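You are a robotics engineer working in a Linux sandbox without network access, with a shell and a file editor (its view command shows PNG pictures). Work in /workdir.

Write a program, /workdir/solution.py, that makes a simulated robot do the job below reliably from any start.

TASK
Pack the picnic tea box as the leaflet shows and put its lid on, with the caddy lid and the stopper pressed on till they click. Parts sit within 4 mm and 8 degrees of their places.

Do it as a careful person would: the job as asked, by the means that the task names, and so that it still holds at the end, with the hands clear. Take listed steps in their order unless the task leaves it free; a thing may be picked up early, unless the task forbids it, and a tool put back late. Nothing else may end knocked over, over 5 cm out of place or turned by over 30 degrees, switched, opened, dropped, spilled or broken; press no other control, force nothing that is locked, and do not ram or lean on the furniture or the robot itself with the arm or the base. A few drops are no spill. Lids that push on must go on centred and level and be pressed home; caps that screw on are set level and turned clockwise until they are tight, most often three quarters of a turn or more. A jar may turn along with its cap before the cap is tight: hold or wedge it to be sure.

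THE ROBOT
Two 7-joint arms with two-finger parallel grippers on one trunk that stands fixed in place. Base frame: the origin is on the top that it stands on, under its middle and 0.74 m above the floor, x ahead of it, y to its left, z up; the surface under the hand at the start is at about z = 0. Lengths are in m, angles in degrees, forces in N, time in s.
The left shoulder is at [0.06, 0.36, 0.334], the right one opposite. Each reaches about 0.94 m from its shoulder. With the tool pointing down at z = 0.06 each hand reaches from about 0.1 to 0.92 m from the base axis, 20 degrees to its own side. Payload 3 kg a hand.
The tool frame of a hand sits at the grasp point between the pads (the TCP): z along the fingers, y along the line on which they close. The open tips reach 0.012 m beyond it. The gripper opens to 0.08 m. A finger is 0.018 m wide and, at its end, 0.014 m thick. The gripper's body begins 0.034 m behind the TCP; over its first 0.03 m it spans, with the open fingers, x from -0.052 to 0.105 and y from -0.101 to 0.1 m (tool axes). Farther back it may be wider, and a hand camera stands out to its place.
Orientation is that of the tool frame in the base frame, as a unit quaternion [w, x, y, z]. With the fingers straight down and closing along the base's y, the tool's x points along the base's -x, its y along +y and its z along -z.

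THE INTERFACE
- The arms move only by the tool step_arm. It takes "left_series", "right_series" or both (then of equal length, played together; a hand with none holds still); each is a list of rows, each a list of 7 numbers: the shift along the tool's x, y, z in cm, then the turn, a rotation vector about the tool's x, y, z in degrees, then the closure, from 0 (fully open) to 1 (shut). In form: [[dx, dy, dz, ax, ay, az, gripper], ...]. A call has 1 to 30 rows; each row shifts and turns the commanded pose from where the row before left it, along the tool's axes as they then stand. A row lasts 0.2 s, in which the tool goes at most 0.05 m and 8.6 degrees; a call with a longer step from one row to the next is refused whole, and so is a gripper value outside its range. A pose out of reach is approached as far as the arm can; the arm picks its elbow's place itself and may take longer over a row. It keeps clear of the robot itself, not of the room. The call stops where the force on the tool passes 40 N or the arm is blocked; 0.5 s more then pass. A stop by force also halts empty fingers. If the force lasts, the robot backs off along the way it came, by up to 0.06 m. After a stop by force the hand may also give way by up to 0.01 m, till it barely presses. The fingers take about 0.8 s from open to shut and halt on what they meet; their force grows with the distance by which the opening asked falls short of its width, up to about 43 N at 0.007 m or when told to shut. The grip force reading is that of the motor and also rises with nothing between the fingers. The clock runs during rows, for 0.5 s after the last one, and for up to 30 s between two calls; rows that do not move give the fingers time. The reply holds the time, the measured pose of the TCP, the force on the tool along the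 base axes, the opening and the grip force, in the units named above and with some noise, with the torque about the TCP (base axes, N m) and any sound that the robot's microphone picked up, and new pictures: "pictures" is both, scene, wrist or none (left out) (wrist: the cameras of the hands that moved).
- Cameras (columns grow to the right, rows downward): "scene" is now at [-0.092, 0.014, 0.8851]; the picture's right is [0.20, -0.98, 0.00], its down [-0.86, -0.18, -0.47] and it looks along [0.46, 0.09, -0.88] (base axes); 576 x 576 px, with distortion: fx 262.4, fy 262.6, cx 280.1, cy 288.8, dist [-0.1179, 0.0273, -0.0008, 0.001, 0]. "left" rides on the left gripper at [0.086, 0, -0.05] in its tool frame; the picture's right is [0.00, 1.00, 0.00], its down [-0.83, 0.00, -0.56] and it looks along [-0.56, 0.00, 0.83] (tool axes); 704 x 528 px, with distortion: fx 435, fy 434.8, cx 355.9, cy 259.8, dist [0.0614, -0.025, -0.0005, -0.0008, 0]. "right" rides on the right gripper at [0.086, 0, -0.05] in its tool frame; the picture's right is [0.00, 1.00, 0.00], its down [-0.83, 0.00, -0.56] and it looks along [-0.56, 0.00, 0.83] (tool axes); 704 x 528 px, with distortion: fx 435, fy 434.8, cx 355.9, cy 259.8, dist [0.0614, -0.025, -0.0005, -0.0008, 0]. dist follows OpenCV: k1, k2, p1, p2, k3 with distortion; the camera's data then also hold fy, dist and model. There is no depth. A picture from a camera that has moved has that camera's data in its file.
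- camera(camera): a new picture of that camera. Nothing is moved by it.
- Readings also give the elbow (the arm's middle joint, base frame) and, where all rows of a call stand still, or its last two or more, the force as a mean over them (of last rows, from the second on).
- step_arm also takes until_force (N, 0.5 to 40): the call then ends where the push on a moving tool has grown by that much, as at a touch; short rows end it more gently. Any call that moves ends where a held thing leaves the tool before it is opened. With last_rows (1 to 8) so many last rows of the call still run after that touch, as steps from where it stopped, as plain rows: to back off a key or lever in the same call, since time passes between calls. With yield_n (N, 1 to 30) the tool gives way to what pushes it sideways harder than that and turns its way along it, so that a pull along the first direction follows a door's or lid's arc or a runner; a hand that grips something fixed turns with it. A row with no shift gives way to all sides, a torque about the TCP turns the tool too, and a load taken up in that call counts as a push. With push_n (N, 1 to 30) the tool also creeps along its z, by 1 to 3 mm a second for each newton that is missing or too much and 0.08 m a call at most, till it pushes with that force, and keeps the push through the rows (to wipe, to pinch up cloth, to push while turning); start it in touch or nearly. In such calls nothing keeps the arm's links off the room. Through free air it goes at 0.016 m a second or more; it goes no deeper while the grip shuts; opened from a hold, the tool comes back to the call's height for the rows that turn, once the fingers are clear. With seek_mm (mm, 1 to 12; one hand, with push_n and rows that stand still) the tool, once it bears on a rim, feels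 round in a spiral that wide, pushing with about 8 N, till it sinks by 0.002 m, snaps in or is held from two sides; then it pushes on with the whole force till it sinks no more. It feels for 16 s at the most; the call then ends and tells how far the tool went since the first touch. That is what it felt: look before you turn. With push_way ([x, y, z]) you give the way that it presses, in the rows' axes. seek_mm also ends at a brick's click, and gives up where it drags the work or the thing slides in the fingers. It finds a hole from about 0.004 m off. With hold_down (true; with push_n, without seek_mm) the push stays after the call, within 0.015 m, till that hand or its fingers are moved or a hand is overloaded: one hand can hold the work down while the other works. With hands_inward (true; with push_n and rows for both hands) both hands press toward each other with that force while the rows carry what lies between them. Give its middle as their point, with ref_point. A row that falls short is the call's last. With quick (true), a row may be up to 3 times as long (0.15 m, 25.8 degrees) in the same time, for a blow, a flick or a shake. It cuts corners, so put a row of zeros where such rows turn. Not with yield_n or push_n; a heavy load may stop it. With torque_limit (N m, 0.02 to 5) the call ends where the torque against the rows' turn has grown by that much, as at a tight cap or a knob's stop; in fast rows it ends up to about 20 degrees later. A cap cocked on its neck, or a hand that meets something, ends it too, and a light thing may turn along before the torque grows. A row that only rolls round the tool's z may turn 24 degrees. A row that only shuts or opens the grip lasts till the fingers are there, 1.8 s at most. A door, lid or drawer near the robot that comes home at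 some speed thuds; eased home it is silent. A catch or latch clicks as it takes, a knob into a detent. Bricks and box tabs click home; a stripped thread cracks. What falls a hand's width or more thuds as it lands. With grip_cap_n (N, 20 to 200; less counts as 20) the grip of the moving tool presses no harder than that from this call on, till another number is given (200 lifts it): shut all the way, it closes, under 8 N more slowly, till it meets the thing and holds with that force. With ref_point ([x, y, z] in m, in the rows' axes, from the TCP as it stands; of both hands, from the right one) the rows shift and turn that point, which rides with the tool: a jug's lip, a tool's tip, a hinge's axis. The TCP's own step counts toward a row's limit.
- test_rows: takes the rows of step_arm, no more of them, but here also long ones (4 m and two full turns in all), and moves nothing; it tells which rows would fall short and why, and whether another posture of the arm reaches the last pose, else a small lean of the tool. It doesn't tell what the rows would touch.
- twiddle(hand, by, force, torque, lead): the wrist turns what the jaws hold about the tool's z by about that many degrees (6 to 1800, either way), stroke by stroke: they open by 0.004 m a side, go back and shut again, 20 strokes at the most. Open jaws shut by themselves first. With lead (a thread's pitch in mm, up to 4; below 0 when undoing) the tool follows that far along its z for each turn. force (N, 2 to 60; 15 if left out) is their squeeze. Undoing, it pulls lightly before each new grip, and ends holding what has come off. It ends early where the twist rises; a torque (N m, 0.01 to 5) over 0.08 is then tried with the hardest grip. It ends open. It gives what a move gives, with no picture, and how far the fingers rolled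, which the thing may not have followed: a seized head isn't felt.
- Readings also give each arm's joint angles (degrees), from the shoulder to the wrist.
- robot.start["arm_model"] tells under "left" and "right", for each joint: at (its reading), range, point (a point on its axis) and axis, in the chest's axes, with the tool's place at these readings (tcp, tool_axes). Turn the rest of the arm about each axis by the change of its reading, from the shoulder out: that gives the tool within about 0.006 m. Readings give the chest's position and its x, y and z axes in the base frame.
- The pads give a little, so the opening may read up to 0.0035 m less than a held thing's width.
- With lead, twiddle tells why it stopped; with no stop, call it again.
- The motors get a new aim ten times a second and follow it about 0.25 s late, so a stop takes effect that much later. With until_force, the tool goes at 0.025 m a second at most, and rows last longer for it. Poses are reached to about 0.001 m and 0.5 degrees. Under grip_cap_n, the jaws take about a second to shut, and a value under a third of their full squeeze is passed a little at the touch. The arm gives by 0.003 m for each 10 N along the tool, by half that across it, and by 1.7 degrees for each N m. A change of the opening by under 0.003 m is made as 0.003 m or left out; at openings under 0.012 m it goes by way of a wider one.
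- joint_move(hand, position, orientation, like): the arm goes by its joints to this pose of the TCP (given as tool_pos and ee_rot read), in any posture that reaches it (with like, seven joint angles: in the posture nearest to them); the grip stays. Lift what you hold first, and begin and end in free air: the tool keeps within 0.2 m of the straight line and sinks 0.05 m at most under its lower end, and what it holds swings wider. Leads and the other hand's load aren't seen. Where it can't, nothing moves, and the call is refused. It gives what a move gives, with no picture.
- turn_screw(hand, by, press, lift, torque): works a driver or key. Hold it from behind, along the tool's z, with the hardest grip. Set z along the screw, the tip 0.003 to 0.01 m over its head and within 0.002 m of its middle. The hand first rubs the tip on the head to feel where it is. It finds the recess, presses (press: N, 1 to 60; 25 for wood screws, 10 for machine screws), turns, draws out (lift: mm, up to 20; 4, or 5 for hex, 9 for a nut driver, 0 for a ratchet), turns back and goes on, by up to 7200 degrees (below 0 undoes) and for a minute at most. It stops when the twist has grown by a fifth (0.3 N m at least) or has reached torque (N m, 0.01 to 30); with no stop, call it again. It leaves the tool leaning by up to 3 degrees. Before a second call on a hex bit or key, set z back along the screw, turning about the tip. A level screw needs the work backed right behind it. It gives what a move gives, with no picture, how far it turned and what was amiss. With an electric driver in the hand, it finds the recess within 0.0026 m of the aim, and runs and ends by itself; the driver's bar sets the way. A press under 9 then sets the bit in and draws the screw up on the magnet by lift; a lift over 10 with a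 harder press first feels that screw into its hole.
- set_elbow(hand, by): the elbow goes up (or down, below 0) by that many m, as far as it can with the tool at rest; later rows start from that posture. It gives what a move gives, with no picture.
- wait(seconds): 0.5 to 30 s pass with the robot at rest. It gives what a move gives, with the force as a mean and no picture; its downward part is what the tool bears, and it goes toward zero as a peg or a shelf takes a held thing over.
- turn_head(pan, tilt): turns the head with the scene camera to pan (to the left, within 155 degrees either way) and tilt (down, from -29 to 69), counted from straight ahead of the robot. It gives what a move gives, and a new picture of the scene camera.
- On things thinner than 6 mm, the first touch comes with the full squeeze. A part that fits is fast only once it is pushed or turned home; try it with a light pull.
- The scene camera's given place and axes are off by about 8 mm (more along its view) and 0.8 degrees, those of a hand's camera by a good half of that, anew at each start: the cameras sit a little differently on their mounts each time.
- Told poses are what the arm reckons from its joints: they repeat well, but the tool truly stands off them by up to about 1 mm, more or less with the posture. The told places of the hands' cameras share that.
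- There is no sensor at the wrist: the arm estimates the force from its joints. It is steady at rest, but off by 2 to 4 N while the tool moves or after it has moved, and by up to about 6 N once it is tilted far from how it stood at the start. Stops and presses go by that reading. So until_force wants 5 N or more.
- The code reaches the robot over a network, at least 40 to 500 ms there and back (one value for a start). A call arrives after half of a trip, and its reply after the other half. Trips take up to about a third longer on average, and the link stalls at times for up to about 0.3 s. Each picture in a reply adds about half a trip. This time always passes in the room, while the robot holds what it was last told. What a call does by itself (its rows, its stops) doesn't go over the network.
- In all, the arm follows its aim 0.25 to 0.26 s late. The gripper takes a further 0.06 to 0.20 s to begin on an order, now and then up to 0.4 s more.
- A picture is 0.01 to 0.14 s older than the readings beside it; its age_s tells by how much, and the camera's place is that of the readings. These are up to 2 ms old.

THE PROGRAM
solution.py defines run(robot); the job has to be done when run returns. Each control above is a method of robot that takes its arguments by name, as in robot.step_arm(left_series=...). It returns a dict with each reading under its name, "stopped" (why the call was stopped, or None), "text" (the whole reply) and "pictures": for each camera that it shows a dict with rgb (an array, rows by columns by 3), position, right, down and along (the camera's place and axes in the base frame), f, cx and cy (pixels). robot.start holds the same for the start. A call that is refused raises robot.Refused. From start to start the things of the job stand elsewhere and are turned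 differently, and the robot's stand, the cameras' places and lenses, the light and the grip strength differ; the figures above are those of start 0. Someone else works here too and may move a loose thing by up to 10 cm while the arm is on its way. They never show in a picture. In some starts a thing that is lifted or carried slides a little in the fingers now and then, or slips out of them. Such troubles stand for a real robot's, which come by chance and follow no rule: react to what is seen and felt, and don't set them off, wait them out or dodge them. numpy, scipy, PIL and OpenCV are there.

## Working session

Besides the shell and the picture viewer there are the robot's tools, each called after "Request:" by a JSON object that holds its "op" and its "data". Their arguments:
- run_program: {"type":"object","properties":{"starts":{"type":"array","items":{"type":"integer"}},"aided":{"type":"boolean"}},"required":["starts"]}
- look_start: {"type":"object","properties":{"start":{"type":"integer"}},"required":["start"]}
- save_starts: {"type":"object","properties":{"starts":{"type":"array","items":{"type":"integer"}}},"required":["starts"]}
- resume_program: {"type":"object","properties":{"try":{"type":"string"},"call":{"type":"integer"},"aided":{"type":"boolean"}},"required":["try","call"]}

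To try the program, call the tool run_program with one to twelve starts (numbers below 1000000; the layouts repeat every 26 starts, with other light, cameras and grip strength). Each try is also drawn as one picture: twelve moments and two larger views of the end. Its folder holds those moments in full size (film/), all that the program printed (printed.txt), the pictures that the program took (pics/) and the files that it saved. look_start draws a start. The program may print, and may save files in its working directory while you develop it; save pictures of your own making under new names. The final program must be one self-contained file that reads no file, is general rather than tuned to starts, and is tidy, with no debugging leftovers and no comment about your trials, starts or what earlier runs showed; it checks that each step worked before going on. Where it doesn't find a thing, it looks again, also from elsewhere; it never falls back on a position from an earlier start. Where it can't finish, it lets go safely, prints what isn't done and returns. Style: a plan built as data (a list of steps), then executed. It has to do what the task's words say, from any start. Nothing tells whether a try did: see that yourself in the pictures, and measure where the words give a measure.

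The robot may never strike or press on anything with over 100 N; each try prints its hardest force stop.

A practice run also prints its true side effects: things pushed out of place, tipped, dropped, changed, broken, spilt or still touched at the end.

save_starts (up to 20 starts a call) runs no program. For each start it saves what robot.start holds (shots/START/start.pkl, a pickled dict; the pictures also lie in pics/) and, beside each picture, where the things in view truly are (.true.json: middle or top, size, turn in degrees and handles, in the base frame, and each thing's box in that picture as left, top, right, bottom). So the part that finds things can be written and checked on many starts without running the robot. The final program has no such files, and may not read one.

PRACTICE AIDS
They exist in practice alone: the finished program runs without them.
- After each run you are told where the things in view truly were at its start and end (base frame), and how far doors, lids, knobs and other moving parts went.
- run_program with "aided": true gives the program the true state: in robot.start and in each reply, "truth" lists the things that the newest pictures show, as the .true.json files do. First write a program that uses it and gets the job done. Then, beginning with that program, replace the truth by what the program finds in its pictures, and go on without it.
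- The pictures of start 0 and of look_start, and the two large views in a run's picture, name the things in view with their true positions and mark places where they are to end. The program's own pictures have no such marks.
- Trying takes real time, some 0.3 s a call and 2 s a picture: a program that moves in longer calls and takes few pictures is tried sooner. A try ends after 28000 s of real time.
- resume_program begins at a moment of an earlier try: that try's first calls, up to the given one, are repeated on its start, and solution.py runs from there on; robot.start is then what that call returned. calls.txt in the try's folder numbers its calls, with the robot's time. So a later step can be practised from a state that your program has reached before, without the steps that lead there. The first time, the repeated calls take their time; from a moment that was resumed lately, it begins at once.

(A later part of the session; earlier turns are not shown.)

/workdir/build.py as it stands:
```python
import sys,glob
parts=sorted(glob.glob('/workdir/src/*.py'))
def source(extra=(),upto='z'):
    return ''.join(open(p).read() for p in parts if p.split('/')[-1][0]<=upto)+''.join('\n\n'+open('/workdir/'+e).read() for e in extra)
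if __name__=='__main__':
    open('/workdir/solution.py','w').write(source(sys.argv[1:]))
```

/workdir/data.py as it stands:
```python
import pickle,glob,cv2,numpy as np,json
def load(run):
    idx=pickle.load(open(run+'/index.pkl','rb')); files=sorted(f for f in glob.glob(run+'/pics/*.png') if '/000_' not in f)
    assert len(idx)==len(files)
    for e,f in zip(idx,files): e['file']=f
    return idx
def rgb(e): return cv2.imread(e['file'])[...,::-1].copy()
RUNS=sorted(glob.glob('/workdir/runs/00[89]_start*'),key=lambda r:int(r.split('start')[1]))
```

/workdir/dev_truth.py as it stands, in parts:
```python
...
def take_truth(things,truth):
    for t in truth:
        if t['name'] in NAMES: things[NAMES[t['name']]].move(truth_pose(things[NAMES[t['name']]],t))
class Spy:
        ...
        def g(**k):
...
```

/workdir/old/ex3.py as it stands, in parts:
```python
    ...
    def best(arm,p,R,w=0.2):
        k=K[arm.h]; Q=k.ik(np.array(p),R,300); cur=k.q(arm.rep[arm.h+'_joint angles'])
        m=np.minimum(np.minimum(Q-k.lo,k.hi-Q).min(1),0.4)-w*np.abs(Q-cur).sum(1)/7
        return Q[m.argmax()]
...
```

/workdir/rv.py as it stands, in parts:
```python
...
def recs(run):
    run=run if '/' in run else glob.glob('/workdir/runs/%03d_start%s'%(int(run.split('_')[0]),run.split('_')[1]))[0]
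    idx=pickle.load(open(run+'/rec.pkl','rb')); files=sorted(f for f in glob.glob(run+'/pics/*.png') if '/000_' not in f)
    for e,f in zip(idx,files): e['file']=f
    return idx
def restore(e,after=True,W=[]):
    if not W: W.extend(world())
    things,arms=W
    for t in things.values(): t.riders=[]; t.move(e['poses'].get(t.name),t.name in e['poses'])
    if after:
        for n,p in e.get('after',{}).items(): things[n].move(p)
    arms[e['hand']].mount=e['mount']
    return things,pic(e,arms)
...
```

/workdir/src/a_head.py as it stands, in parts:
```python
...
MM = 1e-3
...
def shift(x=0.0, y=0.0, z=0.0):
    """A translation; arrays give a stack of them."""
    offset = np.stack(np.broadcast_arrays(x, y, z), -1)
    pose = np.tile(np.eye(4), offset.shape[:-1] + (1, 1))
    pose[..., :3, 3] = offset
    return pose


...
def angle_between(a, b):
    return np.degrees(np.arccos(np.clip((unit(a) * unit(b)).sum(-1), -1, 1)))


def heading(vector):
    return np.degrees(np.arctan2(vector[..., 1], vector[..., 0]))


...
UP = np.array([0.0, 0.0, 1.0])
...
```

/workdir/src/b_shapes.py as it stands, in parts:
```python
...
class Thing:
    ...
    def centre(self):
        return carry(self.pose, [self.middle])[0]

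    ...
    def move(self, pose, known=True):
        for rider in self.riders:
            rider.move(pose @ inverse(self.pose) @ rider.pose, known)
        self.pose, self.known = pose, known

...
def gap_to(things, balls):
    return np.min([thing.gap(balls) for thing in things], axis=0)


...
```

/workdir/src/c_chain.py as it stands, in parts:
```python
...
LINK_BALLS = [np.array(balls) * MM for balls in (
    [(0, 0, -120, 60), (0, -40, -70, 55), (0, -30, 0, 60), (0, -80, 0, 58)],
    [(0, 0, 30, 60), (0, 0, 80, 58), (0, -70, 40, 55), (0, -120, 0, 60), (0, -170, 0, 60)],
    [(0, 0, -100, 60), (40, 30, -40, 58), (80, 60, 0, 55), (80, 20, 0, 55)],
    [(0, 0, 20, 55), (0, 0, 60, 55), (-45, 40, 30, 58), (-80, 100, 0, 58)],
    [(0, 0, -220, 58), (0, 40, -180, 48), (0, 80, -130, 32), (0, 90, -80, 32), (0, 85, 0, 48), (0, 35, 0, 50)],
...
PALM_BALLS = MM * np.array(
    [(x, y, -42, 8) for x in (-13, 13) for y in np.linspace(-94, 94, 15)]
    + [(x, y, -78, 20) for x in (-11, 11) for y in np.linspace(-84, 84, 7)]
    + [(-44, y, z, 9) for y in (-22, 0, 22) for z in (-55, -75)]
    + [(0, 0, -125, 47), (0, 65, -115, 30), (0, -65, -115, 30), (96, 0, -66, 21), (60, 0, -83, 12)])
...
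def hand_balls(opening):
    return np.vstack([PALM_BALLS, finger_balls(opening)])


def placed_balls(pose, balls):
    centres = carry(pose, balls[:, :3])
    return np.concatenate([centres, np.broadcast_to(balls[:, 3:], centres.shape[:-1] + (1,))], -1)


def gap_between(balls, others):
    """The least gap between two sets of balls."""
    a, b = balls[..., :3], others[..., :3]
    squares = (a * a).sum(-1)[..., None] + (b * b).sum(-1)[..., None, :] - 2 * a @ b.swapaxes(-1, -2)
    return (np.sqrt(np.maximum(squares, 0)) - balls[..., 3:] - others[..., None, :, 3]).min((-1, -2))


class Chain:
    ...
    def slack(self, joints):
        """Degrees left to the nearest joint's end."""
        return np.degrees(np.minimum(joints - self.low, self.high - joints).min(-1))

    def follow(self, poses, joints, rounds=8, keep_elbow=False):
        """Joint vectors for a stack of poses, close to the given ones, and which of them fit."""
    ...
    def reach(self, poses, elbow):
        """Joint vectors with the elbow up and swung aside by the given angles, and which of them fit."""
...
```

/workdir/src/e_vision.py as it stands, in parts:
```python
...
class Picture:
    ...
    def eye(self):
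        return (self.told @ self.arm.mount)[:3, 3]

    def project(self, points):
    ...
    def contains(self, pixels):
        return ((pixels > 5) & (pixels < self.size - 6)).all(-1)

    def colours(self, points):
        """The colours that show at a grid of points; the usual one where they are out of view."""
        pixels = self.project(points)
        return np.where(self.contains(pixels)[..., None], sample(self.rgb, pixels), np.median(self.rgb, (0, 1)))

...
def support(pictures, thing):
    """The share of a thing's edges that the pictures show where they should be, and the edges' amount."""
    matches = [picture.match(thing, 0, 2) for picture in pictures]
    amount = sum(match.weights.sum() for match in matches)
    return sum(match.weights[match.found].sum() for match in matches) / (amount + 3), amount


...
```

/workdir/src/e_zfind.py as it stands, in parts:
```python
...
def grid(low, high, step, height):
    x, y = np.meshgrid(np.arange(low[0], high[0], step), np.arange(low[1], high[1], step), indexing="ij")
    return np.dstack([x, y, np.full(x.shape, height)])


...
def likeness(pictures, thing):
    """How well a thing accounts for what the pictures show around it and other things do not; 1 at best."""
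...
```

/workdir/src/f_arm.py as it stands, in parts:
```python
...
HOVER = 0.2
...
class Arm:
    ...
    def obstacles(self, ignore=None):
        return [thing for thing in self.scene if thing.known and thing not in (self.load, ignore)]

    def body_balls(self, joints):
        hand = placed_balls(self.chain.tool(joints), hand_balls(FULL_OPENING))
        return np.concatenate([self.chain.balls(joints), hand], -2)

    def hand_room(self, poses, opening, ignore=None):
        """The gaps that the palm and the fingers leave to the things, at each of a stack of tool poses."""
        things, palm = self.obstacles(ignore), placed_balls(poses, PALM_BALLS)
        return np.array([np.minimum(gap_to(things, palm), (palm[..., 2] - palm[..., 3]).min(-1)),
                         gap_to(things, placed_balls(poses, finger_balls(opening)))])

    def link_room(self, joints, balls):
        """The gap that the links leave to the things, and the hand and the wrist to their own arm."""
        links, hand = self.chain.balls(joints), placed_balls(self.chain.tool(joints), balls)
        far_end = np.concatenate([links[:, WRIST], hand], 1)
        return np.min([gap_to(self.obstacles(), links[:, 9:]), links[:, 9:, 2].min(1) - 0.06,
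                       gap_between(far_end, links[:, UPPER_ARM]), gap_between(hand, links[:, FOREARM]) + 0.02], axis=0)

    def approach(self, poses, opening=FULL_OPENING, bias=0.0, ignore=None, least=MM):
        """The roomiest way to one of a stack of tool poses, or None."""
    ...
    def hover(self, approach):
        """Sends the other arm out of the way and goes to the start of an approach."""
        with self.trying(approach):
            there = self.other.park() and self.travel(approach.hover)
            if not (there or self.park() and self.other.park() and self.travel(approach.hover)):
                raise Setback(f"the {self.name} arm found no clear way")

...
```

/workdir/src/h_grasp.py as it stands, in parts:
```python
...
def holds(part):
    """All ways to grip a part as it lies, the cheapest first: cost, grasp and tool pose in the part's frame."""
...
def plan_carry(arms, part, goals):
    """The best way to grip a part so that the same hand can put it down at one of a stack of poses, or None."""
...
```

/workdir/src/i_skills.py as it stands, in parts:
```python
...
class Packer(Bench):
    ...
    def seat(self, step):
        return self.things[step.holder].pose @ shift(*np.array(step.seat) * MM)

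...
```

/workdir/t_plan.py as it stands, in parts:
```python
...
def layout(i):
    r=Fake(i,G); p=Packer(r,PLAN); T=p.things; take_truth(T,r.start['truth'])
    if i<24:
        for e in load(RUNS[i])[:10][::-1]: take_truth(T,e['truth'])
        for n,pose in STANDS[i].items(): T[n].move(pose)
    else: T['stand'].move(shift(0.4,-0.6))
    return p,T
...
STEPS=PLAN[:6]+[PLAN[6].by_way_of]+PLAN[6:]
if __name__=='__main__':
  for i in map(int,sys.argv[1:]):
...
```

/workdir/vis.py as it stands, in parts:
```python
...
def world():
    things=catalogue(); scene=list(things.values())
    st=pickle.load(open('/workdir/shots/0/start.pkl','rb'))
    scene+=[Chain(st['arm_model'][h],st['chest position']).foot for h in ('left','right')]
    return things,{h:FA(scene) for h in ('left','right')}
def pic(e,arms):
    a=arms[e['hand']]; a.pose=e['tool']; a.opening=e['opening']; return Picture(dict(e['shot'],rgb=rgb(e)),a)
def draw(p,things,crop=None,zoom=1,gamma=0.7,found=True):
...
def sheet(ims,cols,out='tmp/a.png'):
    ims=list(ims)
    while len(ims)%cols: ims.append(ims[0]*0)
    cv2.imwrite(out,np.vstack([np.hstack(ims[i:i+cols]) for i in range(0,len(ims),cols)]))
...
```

View /workdir/tmp/a.png

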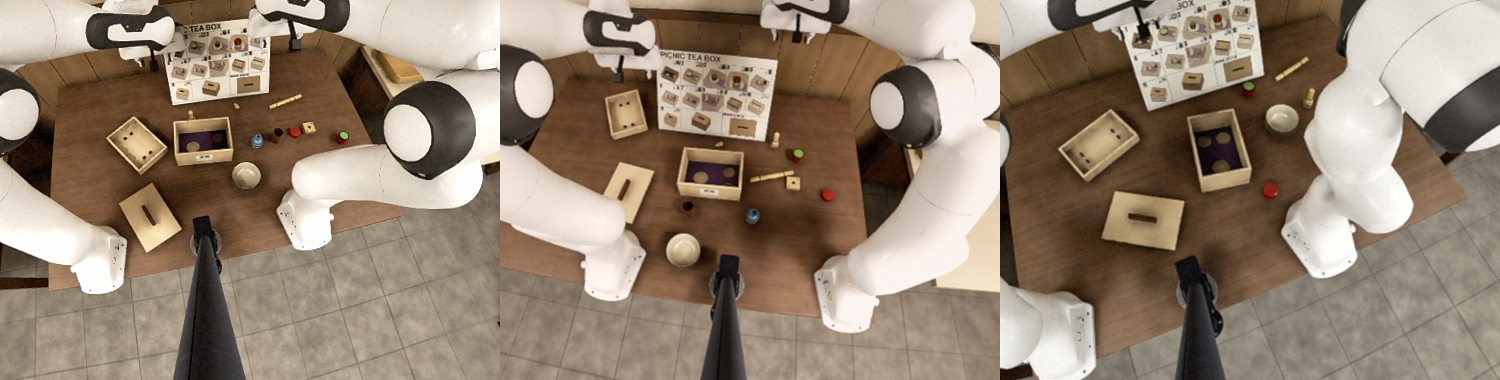

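```bash
cd /workdir; export OMP_NUM_THREADS=1; cat > t_why.py <<'E'
from t_plan import *
def setup(i,name):
    p,T=layout(i)
    for step in STEPS:
        if step.part==name: return p,T[name],step
        T[step.part].pose=p.seat(step)
def why(arm,poses,opening,ignore):
    """best (min normalised margin) over poses and elbows with its parts"""
    room=arm.hand_room(poses,opening,ignore); lifts=np.maximum(HOVER-poses[:,2,3],0); balls=hand_balls(opening)
    tall=[t for t in arm.obstacles(ignore) if t.high[2]>HOVER/2]; over=gap_to(tall,placed_balls(shift(z=lifts)@poses,balls)); best=None
    for elbow in np.radians([0,35,-35,70,-70,100,-100]):
        hov,f1=arm.chain.reach(shift(z=lifts)@poses,np.full(len(poses),elbow)); half,_=arm.chain.follow(shift(z=lifts/2)@poses,hov); low,f2=arm.chain.follow(poses,half)
        sl=np.minimum(arm.chain.slack(hov),arm.chain.slack(low)); bodies=np.concatenate([arm.body_balls(hov),arm.body_balls(low)],1)
        apart=gap_between(bodies,arm.other.body_balls(arm.other.parked)); links=np.minimum(arm.link_room(hov,balls),arm.link_room(low,balls))
        M=np.array([room[0]*1000-1,room[1]*1000-1,over*1000-5,(sl-4)*2,links*1000-10,apart*1000-60,np.where(f1&f2,99,-99)]); s=np.minimum(M,0).sum(0)+0.01*M.min(0); k=s.argmax()
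        if best is None or s[k]>best[0]: best=(s[k],'palm %d fing %d over %d slack %d links %d apart %d fit %d'%tuple(M[:,k]),'elb %d'%np.degrees(elbow),'j',np.degrees(low[k]).round().astype(int))
    return best
if __name__=='__main__':
  for a in sys.argv[1:]:
    name,i=a.split(':'); p,part,step=setup(int(i),name.replace('-',' ')); spins=part.spins if part.upright else np.eye(4)[None]
    print(a,part.centre,heading(part.pose[:3,0 if part.upright else 2]),'box',p.box.centre,heading(p.box.pose[:3,0]),'leaflet',p.things['leaflet'].pose[:3,3])
    for arm in p.arms:
        R=[(why(arm,part.pose@spins@tool,g.opening*MM,part),'lean %d'%angle_between((part.pose@tool)[:3,2],-UP),g.along,g.yaw) for c,g,tool in holds(part)]
        for r in sorted(R,key=lambda r:-r[0][0])[:3]: print('  ',arm.name[0],*r[0][1:],*r[1:])
E
python t_why.py lid:1 caddy-lid:14 > tmp/o1 & python t_why.py stopper:2; wait; cat tmp/o1
```

```text
stopper:2 [0.5  0.09 0.01] -59.7205610029324 box [0.35 0.09 0.05] -89.0 leaflet [0.54 0.12 0.  ]
   l palm 0 fing 33 over 45 slack 53 links 40 apart 330 fit 99 elb 0 j [ -45   33   19 -131   75  180   74] lean 19 14.5 60
   l palm 0 fing 36 over 28 slack 86 links 40 apart 363 fit 99 elb 0 j [ -30   32   -1 -126   -9  149  157] lean 9 14.5 60
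   l palm -1 fing 36 over 45 slack 101 links 9 apart 366 fit 99 elb 0 j [ -29   35   -1 -119  -13  135  -19] lean 19 14.5 60
   r palm 0 fing 33 over 45 slack 87 links 28 apart 241 fit 99 elb 0 j [  52   41   -8 -114  -40  165  -95] lean 19 14.5 60
   r palm 0 fing 36 over 28 slack 101 links 40 apart 246 fit 99 elb 0 j [  44   44    1 -102   10  138 -144] lean 9 14.5 60
   r palm -1 fing 36 over 45 slack 94 links 9 apart 267 fit 99 elb 0 j [ 42  48   1 -94  16 126  31] lean 19 14.5 60
lid:1 [0.13 0.18 0.02] 24.000000000000004 box [ 0.36 -0.06  0.05] -95.0 leaflet [ 0.58 -0.17  0.  ]
   l palm 20 fing 49 over 44 slack -4 links 15 apart 365 fit 99 elb -35 j [  15   22  -42 -168  -42  141   -9] lean 52 -28 0.0
   l palm 20 fing 49 over 44 slack -4 links 15 apart 365 fit 99 elb -35 j [  15   22  -42 -168  -42  141   -9] lean 52 28 0.0
   l palm 25 fing 49 over 45 slack -9 links 14 apart 360 fit 99 elb -35 j [  15   18  -47 -171  -48  147   -9] lean 44 -28 0.0
   r palm 20 fing 49 over 44 slack 77 links 4 apart -15 fit 99 elb -35 j [ 92  56 -30 -89  54  86  16] lean 52 -28 0.0
   r palm 20 fing 49 over 44 slack 77 links 4 apart -15 fit 99 elb -35 j [ 92  56 -30 -89  54  86  16] lean 52 28 0.0
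   r palm 25 fing 49 over 45 slack 96 links 40 apart -16 fit 99 elb 0 j [ 70  47   1 -97  32 106  27] lean 44 -28 0.0
caddy-lid:14 [ 0.19 -0.29  0.01] -19.0 box [ 0.35 -0.19  0.05] -9.0 leaflet [ 0.59 -0.25  0.  ]
   l palm -1 fing 39 over 45 slack 79 links 31 apart -13 fit 99 elb 0 j [ -74   45   -7 -109  -30  169   60] lean 19 0.0 0.0
   l palm -14 fing 44 over 45 slack 95 links 30 apart 1 fit 99 elb 0 j [-71  47  -4 -99 -47 142 119] lean 29 0.0 0.0
   l palm -14 fing 30 over 45 slack 87 links 19 apart 1 fit 99 elb 0 j [-70  51  -2 -90 -46 125 131] lean 38 0.0 0.0
   r palm -14 fing 30 over 45 slack -4 links 19 apart 361 fit 99 elb 35 j [ -21   16   34 -172  -12  147 -163] lean 38 0.0 0.0
   r palm -9 fing 15 over 13 slack -9 links 0 apart 424 fit 99 elb 0 j [ -11   24    4 -165   45  128   -6] lean 59 0.0 0.0
   r palm -21 fing 14 over 45 slack 4 links 0 apart 421 fit 99 elb 0 j [  13   20    2 -164   19  132   -1] lean 52 0.0 0.0
```

```bash
cd /workdir; export OMP_NUM_THREADS=1; grep -hE "near the other|REFUSED|blocked" runs/01[0-3]*/log.txt | cut -c1-200 | sed -e 's/  */ /g' | head -20; sed -n '50,72p' runs/013_start5/calls.txt | cut -c1-330
```

```text
62 169s step l 7 p [ 299.5 -358.9 126.6] F [0.5 0.1 0.4] w 4.5 g 42 STOP stopped in row 5 (left hand): the arm was blocked (arm near the other arm); the commanded pose is now the measured one stops 
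71 joint_move REFUSED it found no way there; nothing moved
53 joint_move REFUSED it found no way there; nothing moved
54 joint_move REFUSED it found no way there; nothing moved
50 151.9 s joint_move
51 155.1 s joint_move
52 157.5 s joint_move
53 158.9 s step_arm
54 159.9 s wait
55 160.0 s camera
56 162.4 s step_arm
57 163.4 s wait
58 163.5 s camera
59 165.6 s step_arm
60 166.7 s step_arm
61 167.9 s step_arm
62 169.3 s step_arm
63 170.8 s step_arm
64 172.1 s joint_move
65 172.9 s step_arm
66 178.6 s step_arm
67 181.9 s step_arm
68 182.9 s step_arm
69 184.2 s step_arm
70 186.2 s step_arm
71 192.0 s joint_move
72 192.7 s step_arm
```

```bash
cd /workdir; export OMP_NUM_THREADS=1; cat > t_tmp.py <<'E'
from t_why import *
names=sum([[f'L{k+1}']*len(b) for k,b in enumerate(LINK_BALLS)],[])+['palm']*len(PALM_BALLS)+['fing']*8
def closest(a,b):
    d=np.linalg.norm(a[:,None,:3]-b[None,:,:3],axis=-1)-a[:,None,3]-b[None,:,3]; i,j=np.unravel_index(d.argmin(),d.shape); return '%.0f %s(%d)-%s(%d)'%(d.min()*1000,names[i],i,names[j],j)
for i in (5,7,1,14,25,13):
    p,part,step=setup(i,'bowl'); m=plan_carry(p.arms,part,p.seat(step)@part.spins); arm=m.approach.arm
    low,_=arm.chain.follow((part.pose@m.tool)[None],m.approach.hover[None],16)
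    print(i,arm.name,part.centre,(part.pose@m.tool)[:3,3],np.degrees(m.approach.hover).round(),[closest(arm.body_balls(j),arm.other.body_balls(arm.other.parked)) for j in (m.approach.hover,low[0])])
    for j1,j2 in ((-125,-10),(-90,-10),(-160,-10),(-90,30),(-125,30),(-60,0),(-90,60),(0,0),(90,-40)):
        park=np.radians([j1*arm.other.chain.side,j2,0,-120,0,110,0]); print('    ',j1,j2,closest(arm.body_balls(m.approach.hover),arm.other.body_balls(park)),end='')
    print()
E
python t_tmp.py; grep -h "^5[0-3] " runs/013_start5/log.txt | cut -c1-300
```

```text
5 left [ 0.27 -0.33  0.03] [ 0.3  -0.35  0.06] [-71.  47.   0. -67.  -1. 112.  58.] ['70 palm(79)-L2(5)', '88 L6(25)-L2(5)']
     -125 -10 70 palm(79)-L2(5)     -90 -10 36 palm(79)-L2(5)     -160 -10 104 L6(23)-L2(7)     -90 30 36 palm(79)-L2(5)     -125 30 70 palm(79)-L2(5)     -60 0 38 palm(57)-L2(5)     -90 60 36 palm(79)-L2(5)     0 0 92 L6(25)-L5(17)     90 -40 36 palm(79)-L1(3)
7 left [ 0.29 -0.43  0.03] [ 0.33 -0.39  0.06] [-70.  61.   0. -43.  -2. 105. -26.] ['73 palm(64)-L2(5)', '100 L6(24)-L2(5)']
     -125 -10 73 palm(64)-L2(5)     -90 -10 62 palm(80)-L2(5)     -160 -10 104 palm(64)-L2(5)     -90 30 62 palm(80)-L2(5)     -125 30 73 palm(64)-L2(5)     -60 0 67 palm(80)-L2(5)     -90 60 62 palm(80)-L2(5)     0 0 64 L5(21)-palm(80)     90 -40 62 palm(80)-L1(3)
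1 left [ 0.2  -0.18  0.03] [ 0.17 -0.14  0.06] [ -77.    5.    0. -135.    1.  141.   74.] ['122 L6(25)-L2(8)', '132 palm(78)-L1(0)']
     -125 -10 122 L6(25)-L2(8)     -90 -10 86 palm(63)-L2(5)     -160 -10 98 palm(76)-L1(3)     -90 30 86 palm(63)-L2(5)     -125 30 125 palm(63)-L2(4)     -60 0 58 palm(78)-L2(5)     -90 60 86 palm(63)-L2(5)     0 0 77 palm(77)-L2(5)     90 -40 16 L5(17)-fing(86)
14 left [ 0.37 -0.41  0.03] [ 0.35 -0.37  0.06] [-69.  54.   0. -56.   0. 112.  77.] ['116 palm(72)-L2(5)', '117 L6(25)-L2(5)']
     -125 -10 116 palm(72)-L2(5)     -90 -10 86 L6(23)-L2(5)     -160 -10 131 L6(23)-L2(7)     -90 30 86 L6(23)-L2(5)     -125 30 116 palm(72)-L2(5)     -60 0 85 L6(23)-L2(5)     -90 60 86 L6(23)-L2(5)     0 0 72 L5(21)-palm(80)     90 -40 86 L6(23)-L1(3)
25 left [ 0.13 -0.16  0.03] [ 0.17 -0.14  0.06] [ -77.    5.    0. -134.   -3.  139.   -4.] ['101 palm(57)-L1(1)', '120 palm(79)-L1(0)']
     -125 -10 101 palm(57)-L1(1)     -90 -10 109 palm(57)-L2(4)     -160 -10 59 palm(57)-L1(3)     -90 30 109 palm(57)-L2(4)     -125 30 101 palm(57)-L1(1)     -60 0 72 palm(79)-L2(5)     -90 60 109 palm(57)-L2(4)     0 0 44 palm(57)-L2(5)     90 -40 14 L5(17)-fing(86)
13 left [ 0.11 -0.2   0.03] [ 0.16 -0.2   0.06] [ -46.   16.  -35. -122.   10.  135.    4.] ['64 L6(25)-L2(7)', '82 palm(79)-L1(0)']
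     -125 -10 64 L6(25)-L2(7)     -90 -10 59 palm(77)-L2(5)     -160 -10 21 palm(79)-L1(3)     -90 30 59 palm(77)-L2(5)     -125 30 64 palm(57)-L1(1)     -60 0 21 palm(77)-L2(5)     -90 60 59 palm(77)-L2(5)     0 0 4 palm(79)-L2(5)     90 -40 7 L4(16)-fing(86)
50 152s join l 0  p [561.1 308.7 396.3] F [0.4 1.  0.1] w 79.9 g 0   
51 155s join l 0  p [ 221.7 -117.3  394.4] F [0.8 1.5 1.3] w 79.9 g 0   
52 158s join l 0  p [ 299.8 -357.9  200. ] F [0.6 0.1 2.2] w 79.9 g 0   
53 159s step l 1  p [ 299.8 -357.8  199.9] F [0.6 0.1 2.3] w 20.0 g 0   
```

```bash
cd /workdir; export OMP_NUM_THREADS=1; grep -E "accept bowl" runs/013_start11/log.txt | head -8; cat t_find.py; python - <<'E'
from rv import *
R=recs('13_11'); print([e['n'] for e in R[:22]])
ims=[]
for e in R[:24]:
    things,p=restore(e); b=things['bowl']; b.move(shift(0.195,-0.166))
    if p.contains(p.project(b.centre[None]))[0] and len(ims)<8:
        im=draw(p,[b],crop=380); cv2.putText(im,'%d %.2f %.2f'%(e['n'],support([p],b)[0],likeness([p],b)),(5,20),0,0.6,(0,255,255),2); ims.append(im)
sheet(ims,4)
E
```

```text
   accept bowl 0.83 err [ 5.6 -8.3  0.3] tilt 0.0/0
   accept bowl 1.43 err [1.  0.4 0.3] tilt 0.0/0
   accept bowl 0.66 err [  4.8 -16.1   0.3] tilt 0.0/0
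   accept bowl 1.53 err [-0.   0.9  0.3] tilt 0.0/0
   accept bowl 0.70 err [  4.5 -14.8   0.3] tilt 0.0/0
   accept bowl 1.46 err [0.9 0.1 0.3] tilt 0.0/0
   accept bowl 0.81 err [  5.6 -12.8   0.3] tilt 0.0/0
   accept bowl 0.87 err [ 4.9 -6.7  0.3] tilt 0.0/0
from vis import *
cal=pickle.load(open('tmp/cal.pkl','rb')); out={}
for i in range(int(sys.argv[1]),24,int(sys.argv[2])):
    r=RUNS[i]; idx=load(r); things,arms=world(); T,_=world()
    for e in idx[:10][::-1]: take_truth(T,e['truth'])
    ps=[pic(e,arms) for e in idx if e['tag']=='survey']; t=time.time()
    s,things['leaflet'].pose=find_leaflet(ps,things['leaflet']); line='%2d L%.2f/%2.0f'%(i,s,1000*np.linalg.norm(things['leaflet'].centre-T['leaflet'].centre))
    s,P=max((find([p],things['box'],[0]) for p in ps),key=itemgetter(0)); line+=' B%.2f/%2.0f/%d'%(s,1000*np.linalg.norm((P-T['box'].pose)[:3,3]),angle_between(P[:3,0],T['box'].pose[:3,0]))
    things['box'].pose=T['box'].pose
    for h in arms: arms[h].mount=cal[r,h][0]
    s,things['leaflet'].pose=find_leaflet(ps,things['leaflet']); line+=' L%.2f/%2.0f'%(s,1000*np.linalg.norm(things['leaflet'].centre-T['leaflet'].centre))
    for n,th in things.items():
        if th.pose is not None: continue
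        s,th.pose=find(ps,th,th.tilts[:1]); line+=' %s%.2f/%.0f'%(n[:3],s,1000*np.linalg.norm(th.centre-T[n].centre) if T[n].pose is not None and th.pose is not None else -1)
    out[i]={n:things[n].pose for n in ('stand','stopper')}; print(line,round(time.time()-t),flush=True)
pickle.dump(out,open('tmp/stands%s.pkl'%sys.argv[1],'wb'))
[9, 12, 18, 21, 24, 27, 30, 39, 42, 45, 52, 55, 64, 67, 70, 73, 80, 88, 96, 103, 106, 112]
```

View /workdir/tmp/a.png

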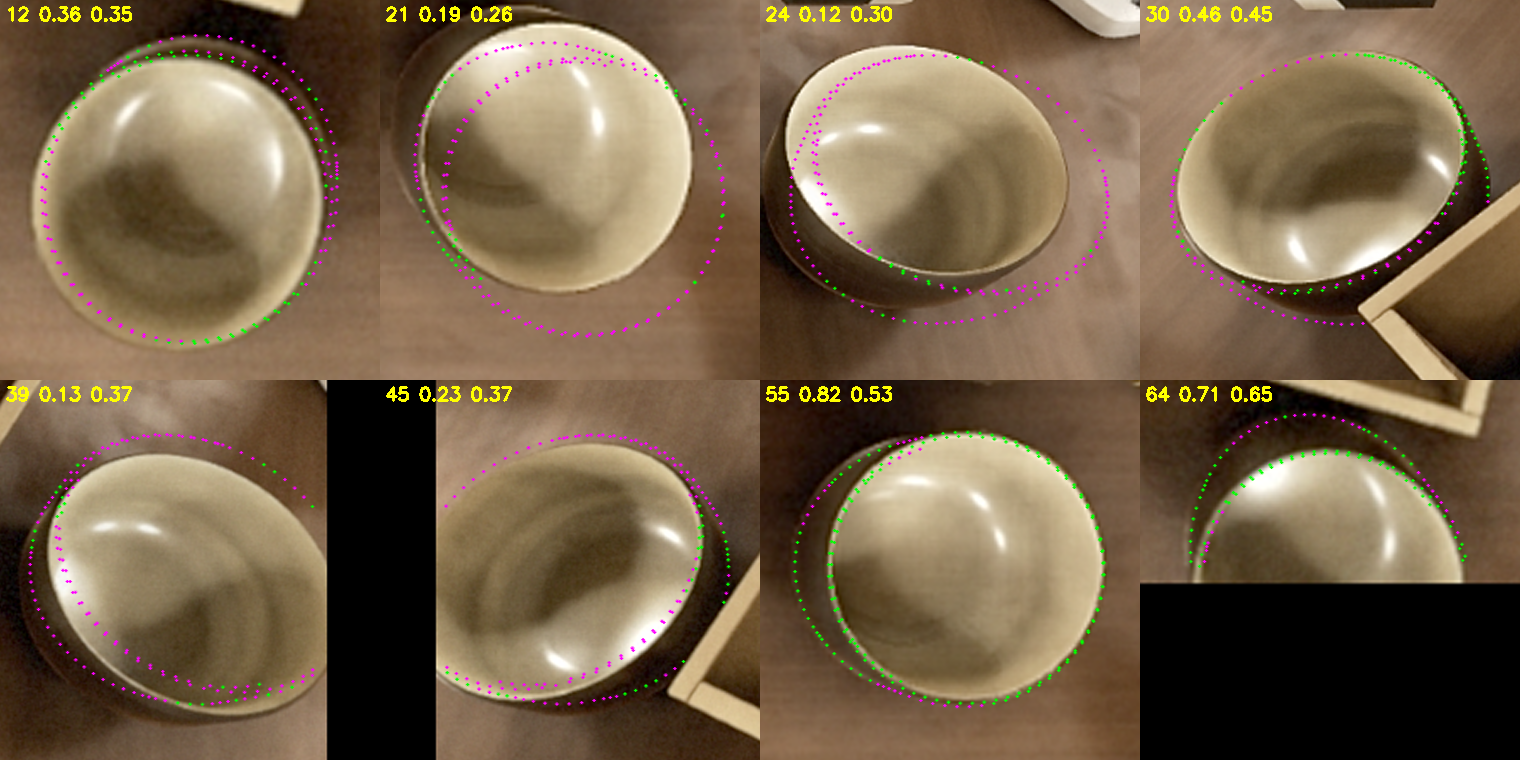

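```bash
cd /workdir; export OMP_NUM_THREADS=1; cat ed.py; python - <<'E'
from rv import *
R=recs('13_6'); ims=[]
for e in R:
    if e['n'] in (218,221,238,278):
        things,p=restore(e); feet=[t for t in p.arm.scene if t.name=='foot']
        im=draw(p,feet); 
        for x in np.arange(-0.1,0.16,0.02):
            for y in np.arange(-0.5,-0.2,0.02):
                uv=p.project(np.array([[x,y,0.]]))[0]
                if p.contains(uv): cv2.circle(im,(int(703-uv[0]),int(527-uv[1])),2,(0,0,255) if abs(x-0.06)<1e-3 or abs(y+0.36)<1e-3 else (255,255,0),-1)
        ims.append(im)
sheet(ims,2)
E
```

```text
def sub(p,*pairs):
    s=open('/workdir/'+p).read()
    for a,b in pairs:
        assert s.count(a)==1,(p,a,s.count(a)); s=s.replace(a,b)
    open('/workdir/'+p,'w').write(s)
def between(p,a,b,new):
    s=open('/workdir/'+p).read(); i=s.index(a); j=s.index(b,i) if b else len(s)
    open('/workdir/'+p,'w').write(s[:i]+new+s[j:])
```

View /workdir/tmp/a.png

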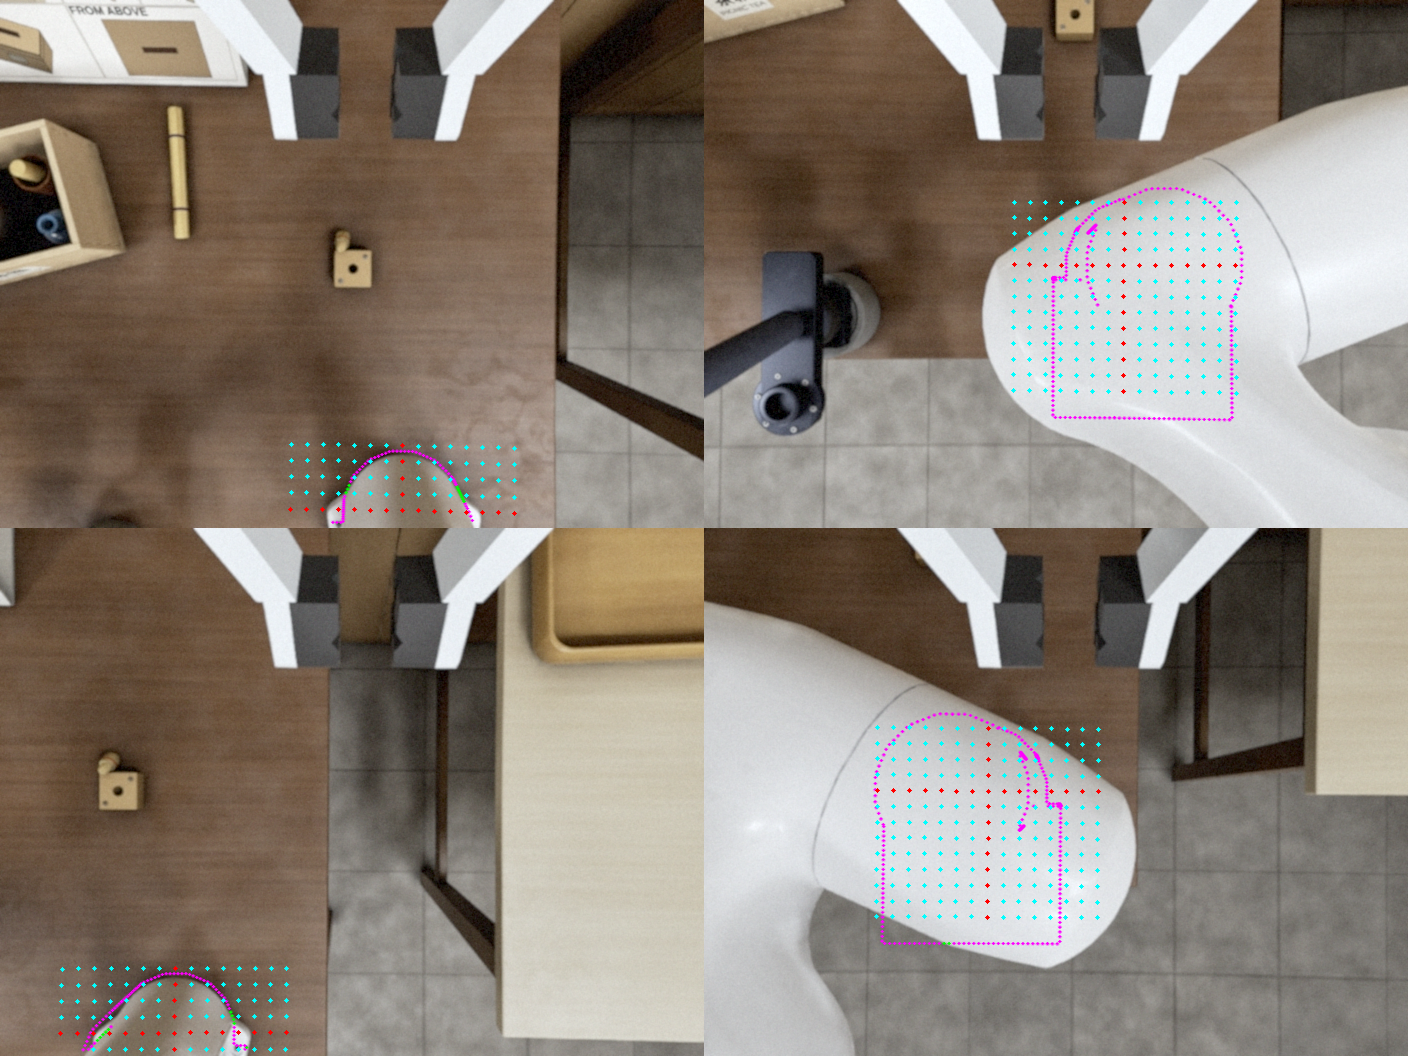

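```bash
cd /workdir; export OMP_NUM_THREADS=1; python - <<'E'
from vis import *
cal=pickle.load(open('tmp/cal.pkl','rb')); ims=[]
for i in range(24):
    r=RUNS[i]; idx=load(r); T,arms=world()
    for e in idx[:10][::-1]: take_truth(T,e['truth'])
    for h in arms: arms[h].mount=cal[r,h][0]
    ps=[pic(e,arms) for e in idx if e['tag']=='survey']; ly=T['leaflet'].centre[1]
    pts=grid((-0.15,ly-0.75),(0.85,ly+0.75),0.006,0.0); im=np.zeros(pts.shape); best=np.full(pts.shape[:2],9.)
    for p in ps:
        d=np.linalg.norm(pts-p.eye,axis=-1); ok=p.contains(p.project(pts))&(d<best); im[ok]=p.colours(pts)[ok]; best[ok]=d[ok]
    im=(255*(im/255)**0.8).astype(np.uint8)[::-1,::-1,::-1].copy()
    for y in (-0.6,-0.45,0.45,0.6): c=int((0.75-y)/0.006); cv2.line(im,(c,0),(c,166),(0,255,0) if abs(y)>0.5 else (0,0,255),1)
    cv2.putText(im,'%d %.2f'%(i,ly),(60,160),0,0.5,(0,255,255),1); ims.append(im[:166,:250])
sheet(ims,6)
E
```

```text
(no output)
```

View /workdir/tmp/a.png

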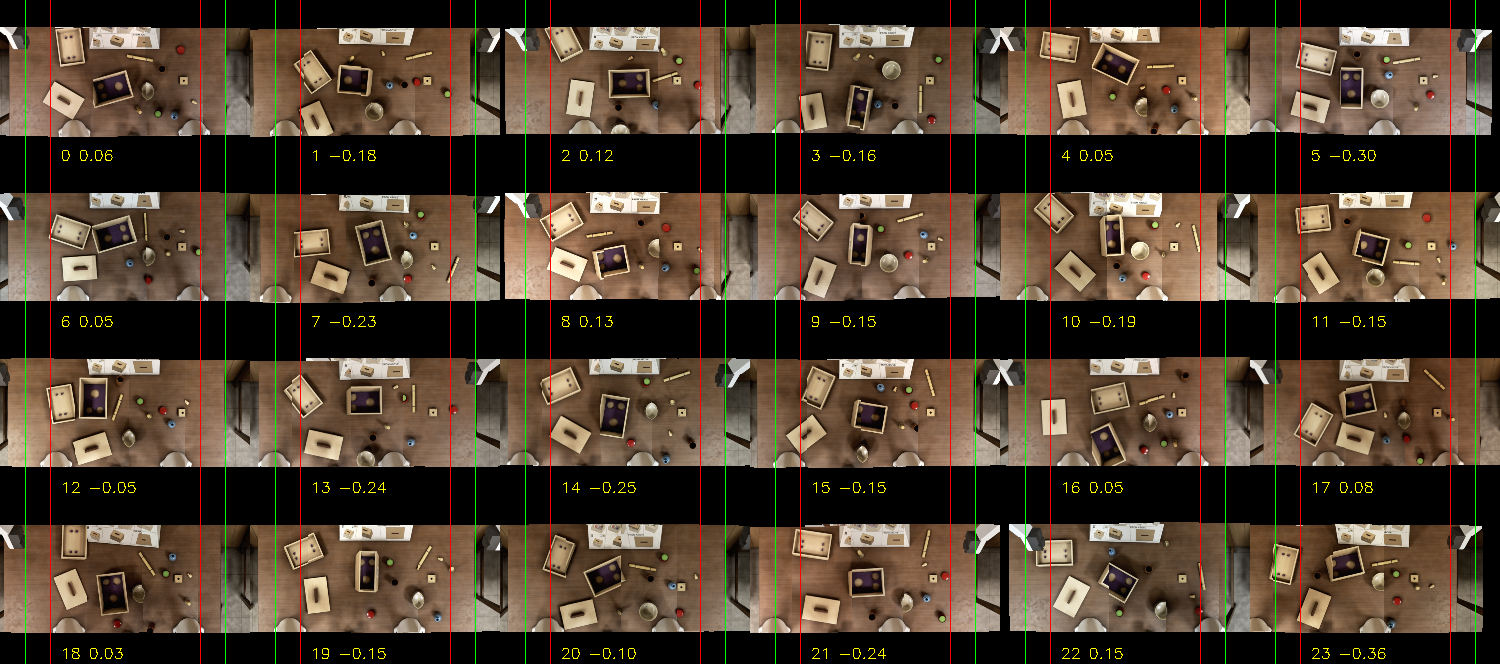

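```bash
cd /workdir; export OMP_NUM_THREADS=1; grep -l "EXAMINE lid 0.88/212" runs/013*/log.txt; for s in 5 7 13; do echo "-- $s"; ./lg 13_$s . '' 150 | awk '/STEP/{st=$3" "$4} /box True/{match($0,/mv \[[^]]*\]/); m=substr($0,RSTART+4,RLENGTH-5); split(m,a," "); if (a[1]*a[1]+a[2]*a[2]>2.5) print st, $0}'; done; grep -h "INSERT" runs/013*/log.txt | sed -e 's/[][]/ /g' | awk '{k=$2" "$3; s[k]=s[k]" "$NF} END{for(k in s) print k,s[k]}'; grep -c JIGGLE runs/013*/log.txt | tr '\n' ' '
```

```text
runs/013_start5/log.txt
-- 5
-- 7
tube 165 196 pic box True 0.79/317 mv [2.6 0.6] err [0.1 -0.1 0. ] tilt 0.0/0 dyaw -0.2
flask 249 272 pic box True 0.86/274 mv [1.1 -1.3] err [0.5 0.6 0. ] tilt 0.0/0 dyaw 0.7
-- 13
caddy bowl  -0.1 1.1 -0.6 -0.4 -1.2 -0.4 -0.8 1.4 -0.5 -0.3 -0.8
scoop case  0.3 -0.1 -0.2 -0.2 0.1 0.1 0. 2.3
tray box  0.3 0.1 0.4 -0. 0.2 0. 0.6 0.6
flask box  0.6 0.2 0.1 2.4 -0.1 -0.1 0.2 -0.1 0.1 7.4 1.1
bowl box  1. 1.1 1.4 1.8 0.9 0.2 0.9 1.6 1.1 1. 1.8
caddy lid  -0.4 0.1 -0.3 3. -0.1 0.1 -0. -1.5 -0.1 0.6 -0.2
lid tray  7.3 0.2 -0.1 0.4 2. 2.8 -0.4 -0.3
stopper stand  0.3 16.1 0.4 -0. -0.3 0.5 0.2 1. 1.2 0.6 2.
whisk tube  0. -0.1 -0. 0.5 -0. 0.5 0.6 -2.1 0.1 -0.1 -1.6 0.2 0.3 -0.7
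stopper flask  -0.6 -0.9 -0.9 -1.4 -1.6 -1.5 -1.5 -1.2 -1.2 -0.5 -1. -0.1 -1.2 -1.2 0.2 -0.1 -0.1
tube box  1.2 0.1 0.1 0. 0.1 -0.2 0.5 -0.1 0.9 0.3 0.3
runs/013_start0/log.txt:2 runs/013_start10/log.txt:3 runs/013_start11/log.txt:0 runs/013_start12/log.txt:0 runs/013_start13/log.txt:3 runs/013_start3/log.txt:0 runs/013_start4/log.txt:0 runs/013_start5/log.txt:2 runs/013_start6/log.txt:0 runs/013_start7/log.txt:1 runs/013_start8/log.txt:4 runs/013_start9/log.txt:1 
```

```bash
cd /workdir; ./lg 13_5 'STEP scoop' '' 150 | grep -E "pic|LOWER|JIG|INSERT|EXAM|uf|STEP" | tail -22; echo; ./lg 13_7 'STEP caddy lid' 'STEP whisk' 150 | grep -E "pic|LOWER|JIG|INSERT|EXAM|uf|STEP|release"; echo; grep -B1 -A1 JIGGLE runs/013*/log.txt -h | grep -E "LOWER|JIGGLE|INSERT" | tr -s ' ' | tr '\n' ';'; for s in 0 8 10 13; do ./lg 13_$s . '' 100 | grep -E "LOWER|JIGGLE|INSERT" | grep -B1 -A1 JIGGLE; done
```

```text
401 790s r 14 uf8 p [326.8 -163.9 133.8] F [-1.3 -0.1 -0.4] w 14.0 g 43 stops so far: 1 
402 795s r 20 uf6 p [327.2 -163.7 109.2] F [-0.4 1.3 0.3] w 14.0 g 43 STOP r20: touch stops so far: 1 
 LOWER scoop case [0.1 -0.5 0.1]
 INSERT scoop case tray True [0.1 -0.5 0.1]
408 pic tray True 0.77/542 mv [0.1 0.1] err [-0.5 -0. 0. ] tilt 0.0/0 dyaw -0.1
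 EXAMINE scoop case 0.64/60 xy 0.9 dz 1.8 seat err [-0.5 -0. -0.5] tilt 0.0/0 dyaw -0.1
=== STEP lid 408 801s
411 pic tray True 0.76/536 mv [-0.3 -0.4] err [-0.7 -0.4 0. ] tilt 0.0/0 dyaw -0.1
415 pic lid True 0.94/188 mv [-0.8 -1.1] err [-0.3 -1.2 -0.2] tilt 0.0/0 dyaw -0.4
418 pic still lid True 0.68/158
419 816s r 8 uf8 p [208. 82. 28.4] F [-1.1 0.3 0.2] w 34.0 g 0 stops so far: 1 
425 825s r 7 uf8 p [326.8 -164.4 166.9] F [-0.6 2.1 -1.6] w 13.7 g 42 stops so far: 1 
426 828s r 17 uf6 p [326.9 -164.2 149.3] F [-1.1 -0.4 1.1] w 13.7 g 43 STOP r14: touch stops so far: 1 
 LOWER lid [0.5 0.2 2.9]
427 832s r 30 uf16 p [328.4 -166.2 149.1] F [-4.7 1.1 6. ] w 13.7 g 43 STOP r16: touch stops so far: 1 
 JIGGLE [1.5 -2. -0.2]
428 833s r 6 uf6 p [328.5 -166. 149.1] F [-2.1 -0.5 4. ] w 13.7 g 43 STOP r2: touch stops so far: 1 
429 837s r 30 uf16 p [331.6 -168.6 149.2] F [-1.6 1. 0.7] w 13.7 g 43 STOP r16: touch stops so far: 1 
 JIGGLE [3.1 -2.6 0.1]
430 838s r 6 uf6 p [331.5 -168.6 149.2] F [-1.3 0. 2.4] w 13.7 g 43 STOP r2: touch stops so far: 1 
 INSERT lid tray True [5.1 -4. 2.8]
436 pic EXAMINE lid 0.88/212 xy 8.8 dz 0.4 seat err [-5.7 4.6 -0.2] tilt 0.0/0 dyaw -1.1

=== STEP caddy lid 123 291s
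127 pic caddy lid True 0.97/120 mv [-0.2 -0.5] err [1. -0.7 0.4] tilt 0.0/0
130 pic still caddy lid True 0.90/86
131 306s r 7 uf8 p [175.5 -438.7 17.2] F [-3.8 0.8 -0.1] w 56.4 g 0 
138 323s r 30 uf8 p [530.3 -620.2 51.1] F [-2.8 0.9 0. ] w 45.1 g 31 
139 324s r 4 uf8 p [530.4 -620.1 32.9] F [-1.6 0.8 0. ] w 45.1 g 30 
140 327s r 14 uf6 p [530.5 -621.7 16.8] F [-3.5 0.2 1.9] w 45.1 g 31 STOP r13: touch 
 LOWER caddy lid [1. -1. -0.4]
 release caddy lid z -0.4 in box [46.8 -415.2 -0.4]
=== STEP caddy lid 143 332s
147 pic caddy lid True 0.96/110 mv [0.9 -0.9] err [0.9 0.1 0.4] tilt 0.0/0
150 pic still caddy lid True 0.74/101
151 344s r 7 uf8 p [530.7 -620.7 16. ] F [-0.8 1.9 -1.2] w 57.1 g 0 
157 pic box True 0.80/371 mv [0.1 0.2] err [0.8 0.3 0. ] tilt 0.0/0 dyaw 0.4
159 359s r 21 uf8 p [343. -241.4 95.7] F [-1.7 -0.1 1.9] w 45.2 g 30 
160 364s r 20 uf6 p [342.6 -241.6 73.2] F [-2.1 1.4 3.1] w 45.2 g 31 STOP r18: touch 
 LOWER caddy lid [1. 0. 1.2]
161 366s r 8 uf14 p [342.9 -241.6 71.9] F [-1.1 1.2 3.1] w 45.2 g 31 STOP r7: touch heard: snap 
 INSERT caddy lid caddy True [1.3 0. -0.1]
162 367s r 2 uf8 p [343.8 -241.9 72. ] F [-1.6 2. 1.6] w 45.2 g 30 
 release caddy lid z 56.0 in box [-39.3 -1.4 56. ]
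=== STEP tube 165 372s
175 pic tube True 0.94/108 mv [-0.3 0.2] err [0.4 -0.7 0.2] tilt 0.0/0
178 pic still tube True 0.89/126
179 403s l 7 uf8 p [160. -207.2 56.3] F [-0.1 0.1 0.6] w 16.7 g 0 
185 pic box True 0.74/295 mv [-0.4 -1. ] err [0.4 -0.7 0. ] tilt 0.0/0 dyaw 0.0
187 421s l 23 uf8 p [438.8 -203.8 85.5] F [0.7 -1. 2.3] w 4.9 g 31 
188 424s l 19 uf6 p [438.9 -203.7 67.2] F [-1.7 -1.3 3.1] w 4.9 g 31 STOP r16: touch 
 LOWER tube [-0.3 0.9 3.8]
189 431s l 30 uf16 p [439.2 -203.7 64.6] F [0.7 -0.6 0. ] w 4.8 g 31 
 JIGGLE [0.3 0. -2.6]
190 433s l 5 uf6 p [439.3 -204.2 64.2] F [0.5 -0.1 1.2] w 4.9 g 31 STOP r4: touch 
 INSERT tube box True [-0.3 1.5 0.9]
 release tube z 7.9 in box [57.9 29.5 7.9]
196 pic box True 0.79/317 mv [2.6 0.6] err [0.1 -0.1 0. ] tilt 0.0/0 dyaw -0.2
 EXAMINE tube 0.82/89 xy 2.1 dz 0.6 seat err [-1. -0.1 0.2] tilt 0.0/0

 JIGGLE [-1.2 0.8 -2.7]; JIGGLE [ 0. -2.8 -0.1]; JIGGLE [ 0.8 -0.1 -0.4]; JIGGLE [ 0.4 -0.3 -1.3]; JIGGLE [-0.7 -0.4 -2.9]; JIGGLE [ 0.3 0. -0.5]; JIGGLE [ 0.8 0.2 -0.2]; JIGGLE [-0.2 0.4 -0.2]; JIGGLE [ 1.5 -2. -0.2]; JIGGLE [ 3.1 -2.6 0.1]; JIGGLE [ 0.3 0. -2.6]; JIGGLE [-0.1 -0.4 -0.5]; JIGGLE [-0.4 0.6 -0.9]; JIGGLE [-0.1 0.5 -0.1]; JIGGLE [-0.7 -0.1 -0.1]; JIGGLE [-0.1 0. -2.6]; LOWER lid [0.3 -0.1 10.5]
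 JIGGLE [-1.2 0.8 -2.7]
 JIGGLE [0. -2.8 -0.1]
 INSERT lid tray True [2.1 -2. 7.3]
 LOWER flask [-0.2 0.5 8.8]
 JIGGLE [-0.1 -0.4 -0.5]
 JIGGLE [-0.4 0.6 -0.9]
 INSERT flask box True [0. 0.6 7.4]
--
 LOWER scoop case [0.4 -0.6 2.5]
 JIGGLE [-0.1 0.5 -0.1]
 JIGGLE [-0.7 -0.1 -0.1]
 INSERT scoop case tray True [0.8 0.4 2.3]
 LOWER stopper [-0.4 0.4 17.3]
 JIGGLE [0.8 -0.1 -0.4]
 JIGGLE [0.4 -0.3 -1.3]
 INSERT stopper stand False [-1.3 0.3 16.1]
--
 LOWER lid [0.4 0.3 3.5]
 JIGGLE [-0.7 -0.4 -2.9]
 INSERT lid tray True [0.1 0.1 0.2]
 LOWER caddy lid [0.7 -0.4 4.1]
 JIGGLE [0.3 0. -0.5]
 INSERT caddy lid caddy True [1. -0.6 3. ]
--
 LOWER flask [-0.2 -0. 2.6]
 JIGGLE [0.8 0.2 -0.2]
 JIGGLE [-0.2 0.4 -0.2]
 INSERT flask box True [-0. -0.1 2.4]
```

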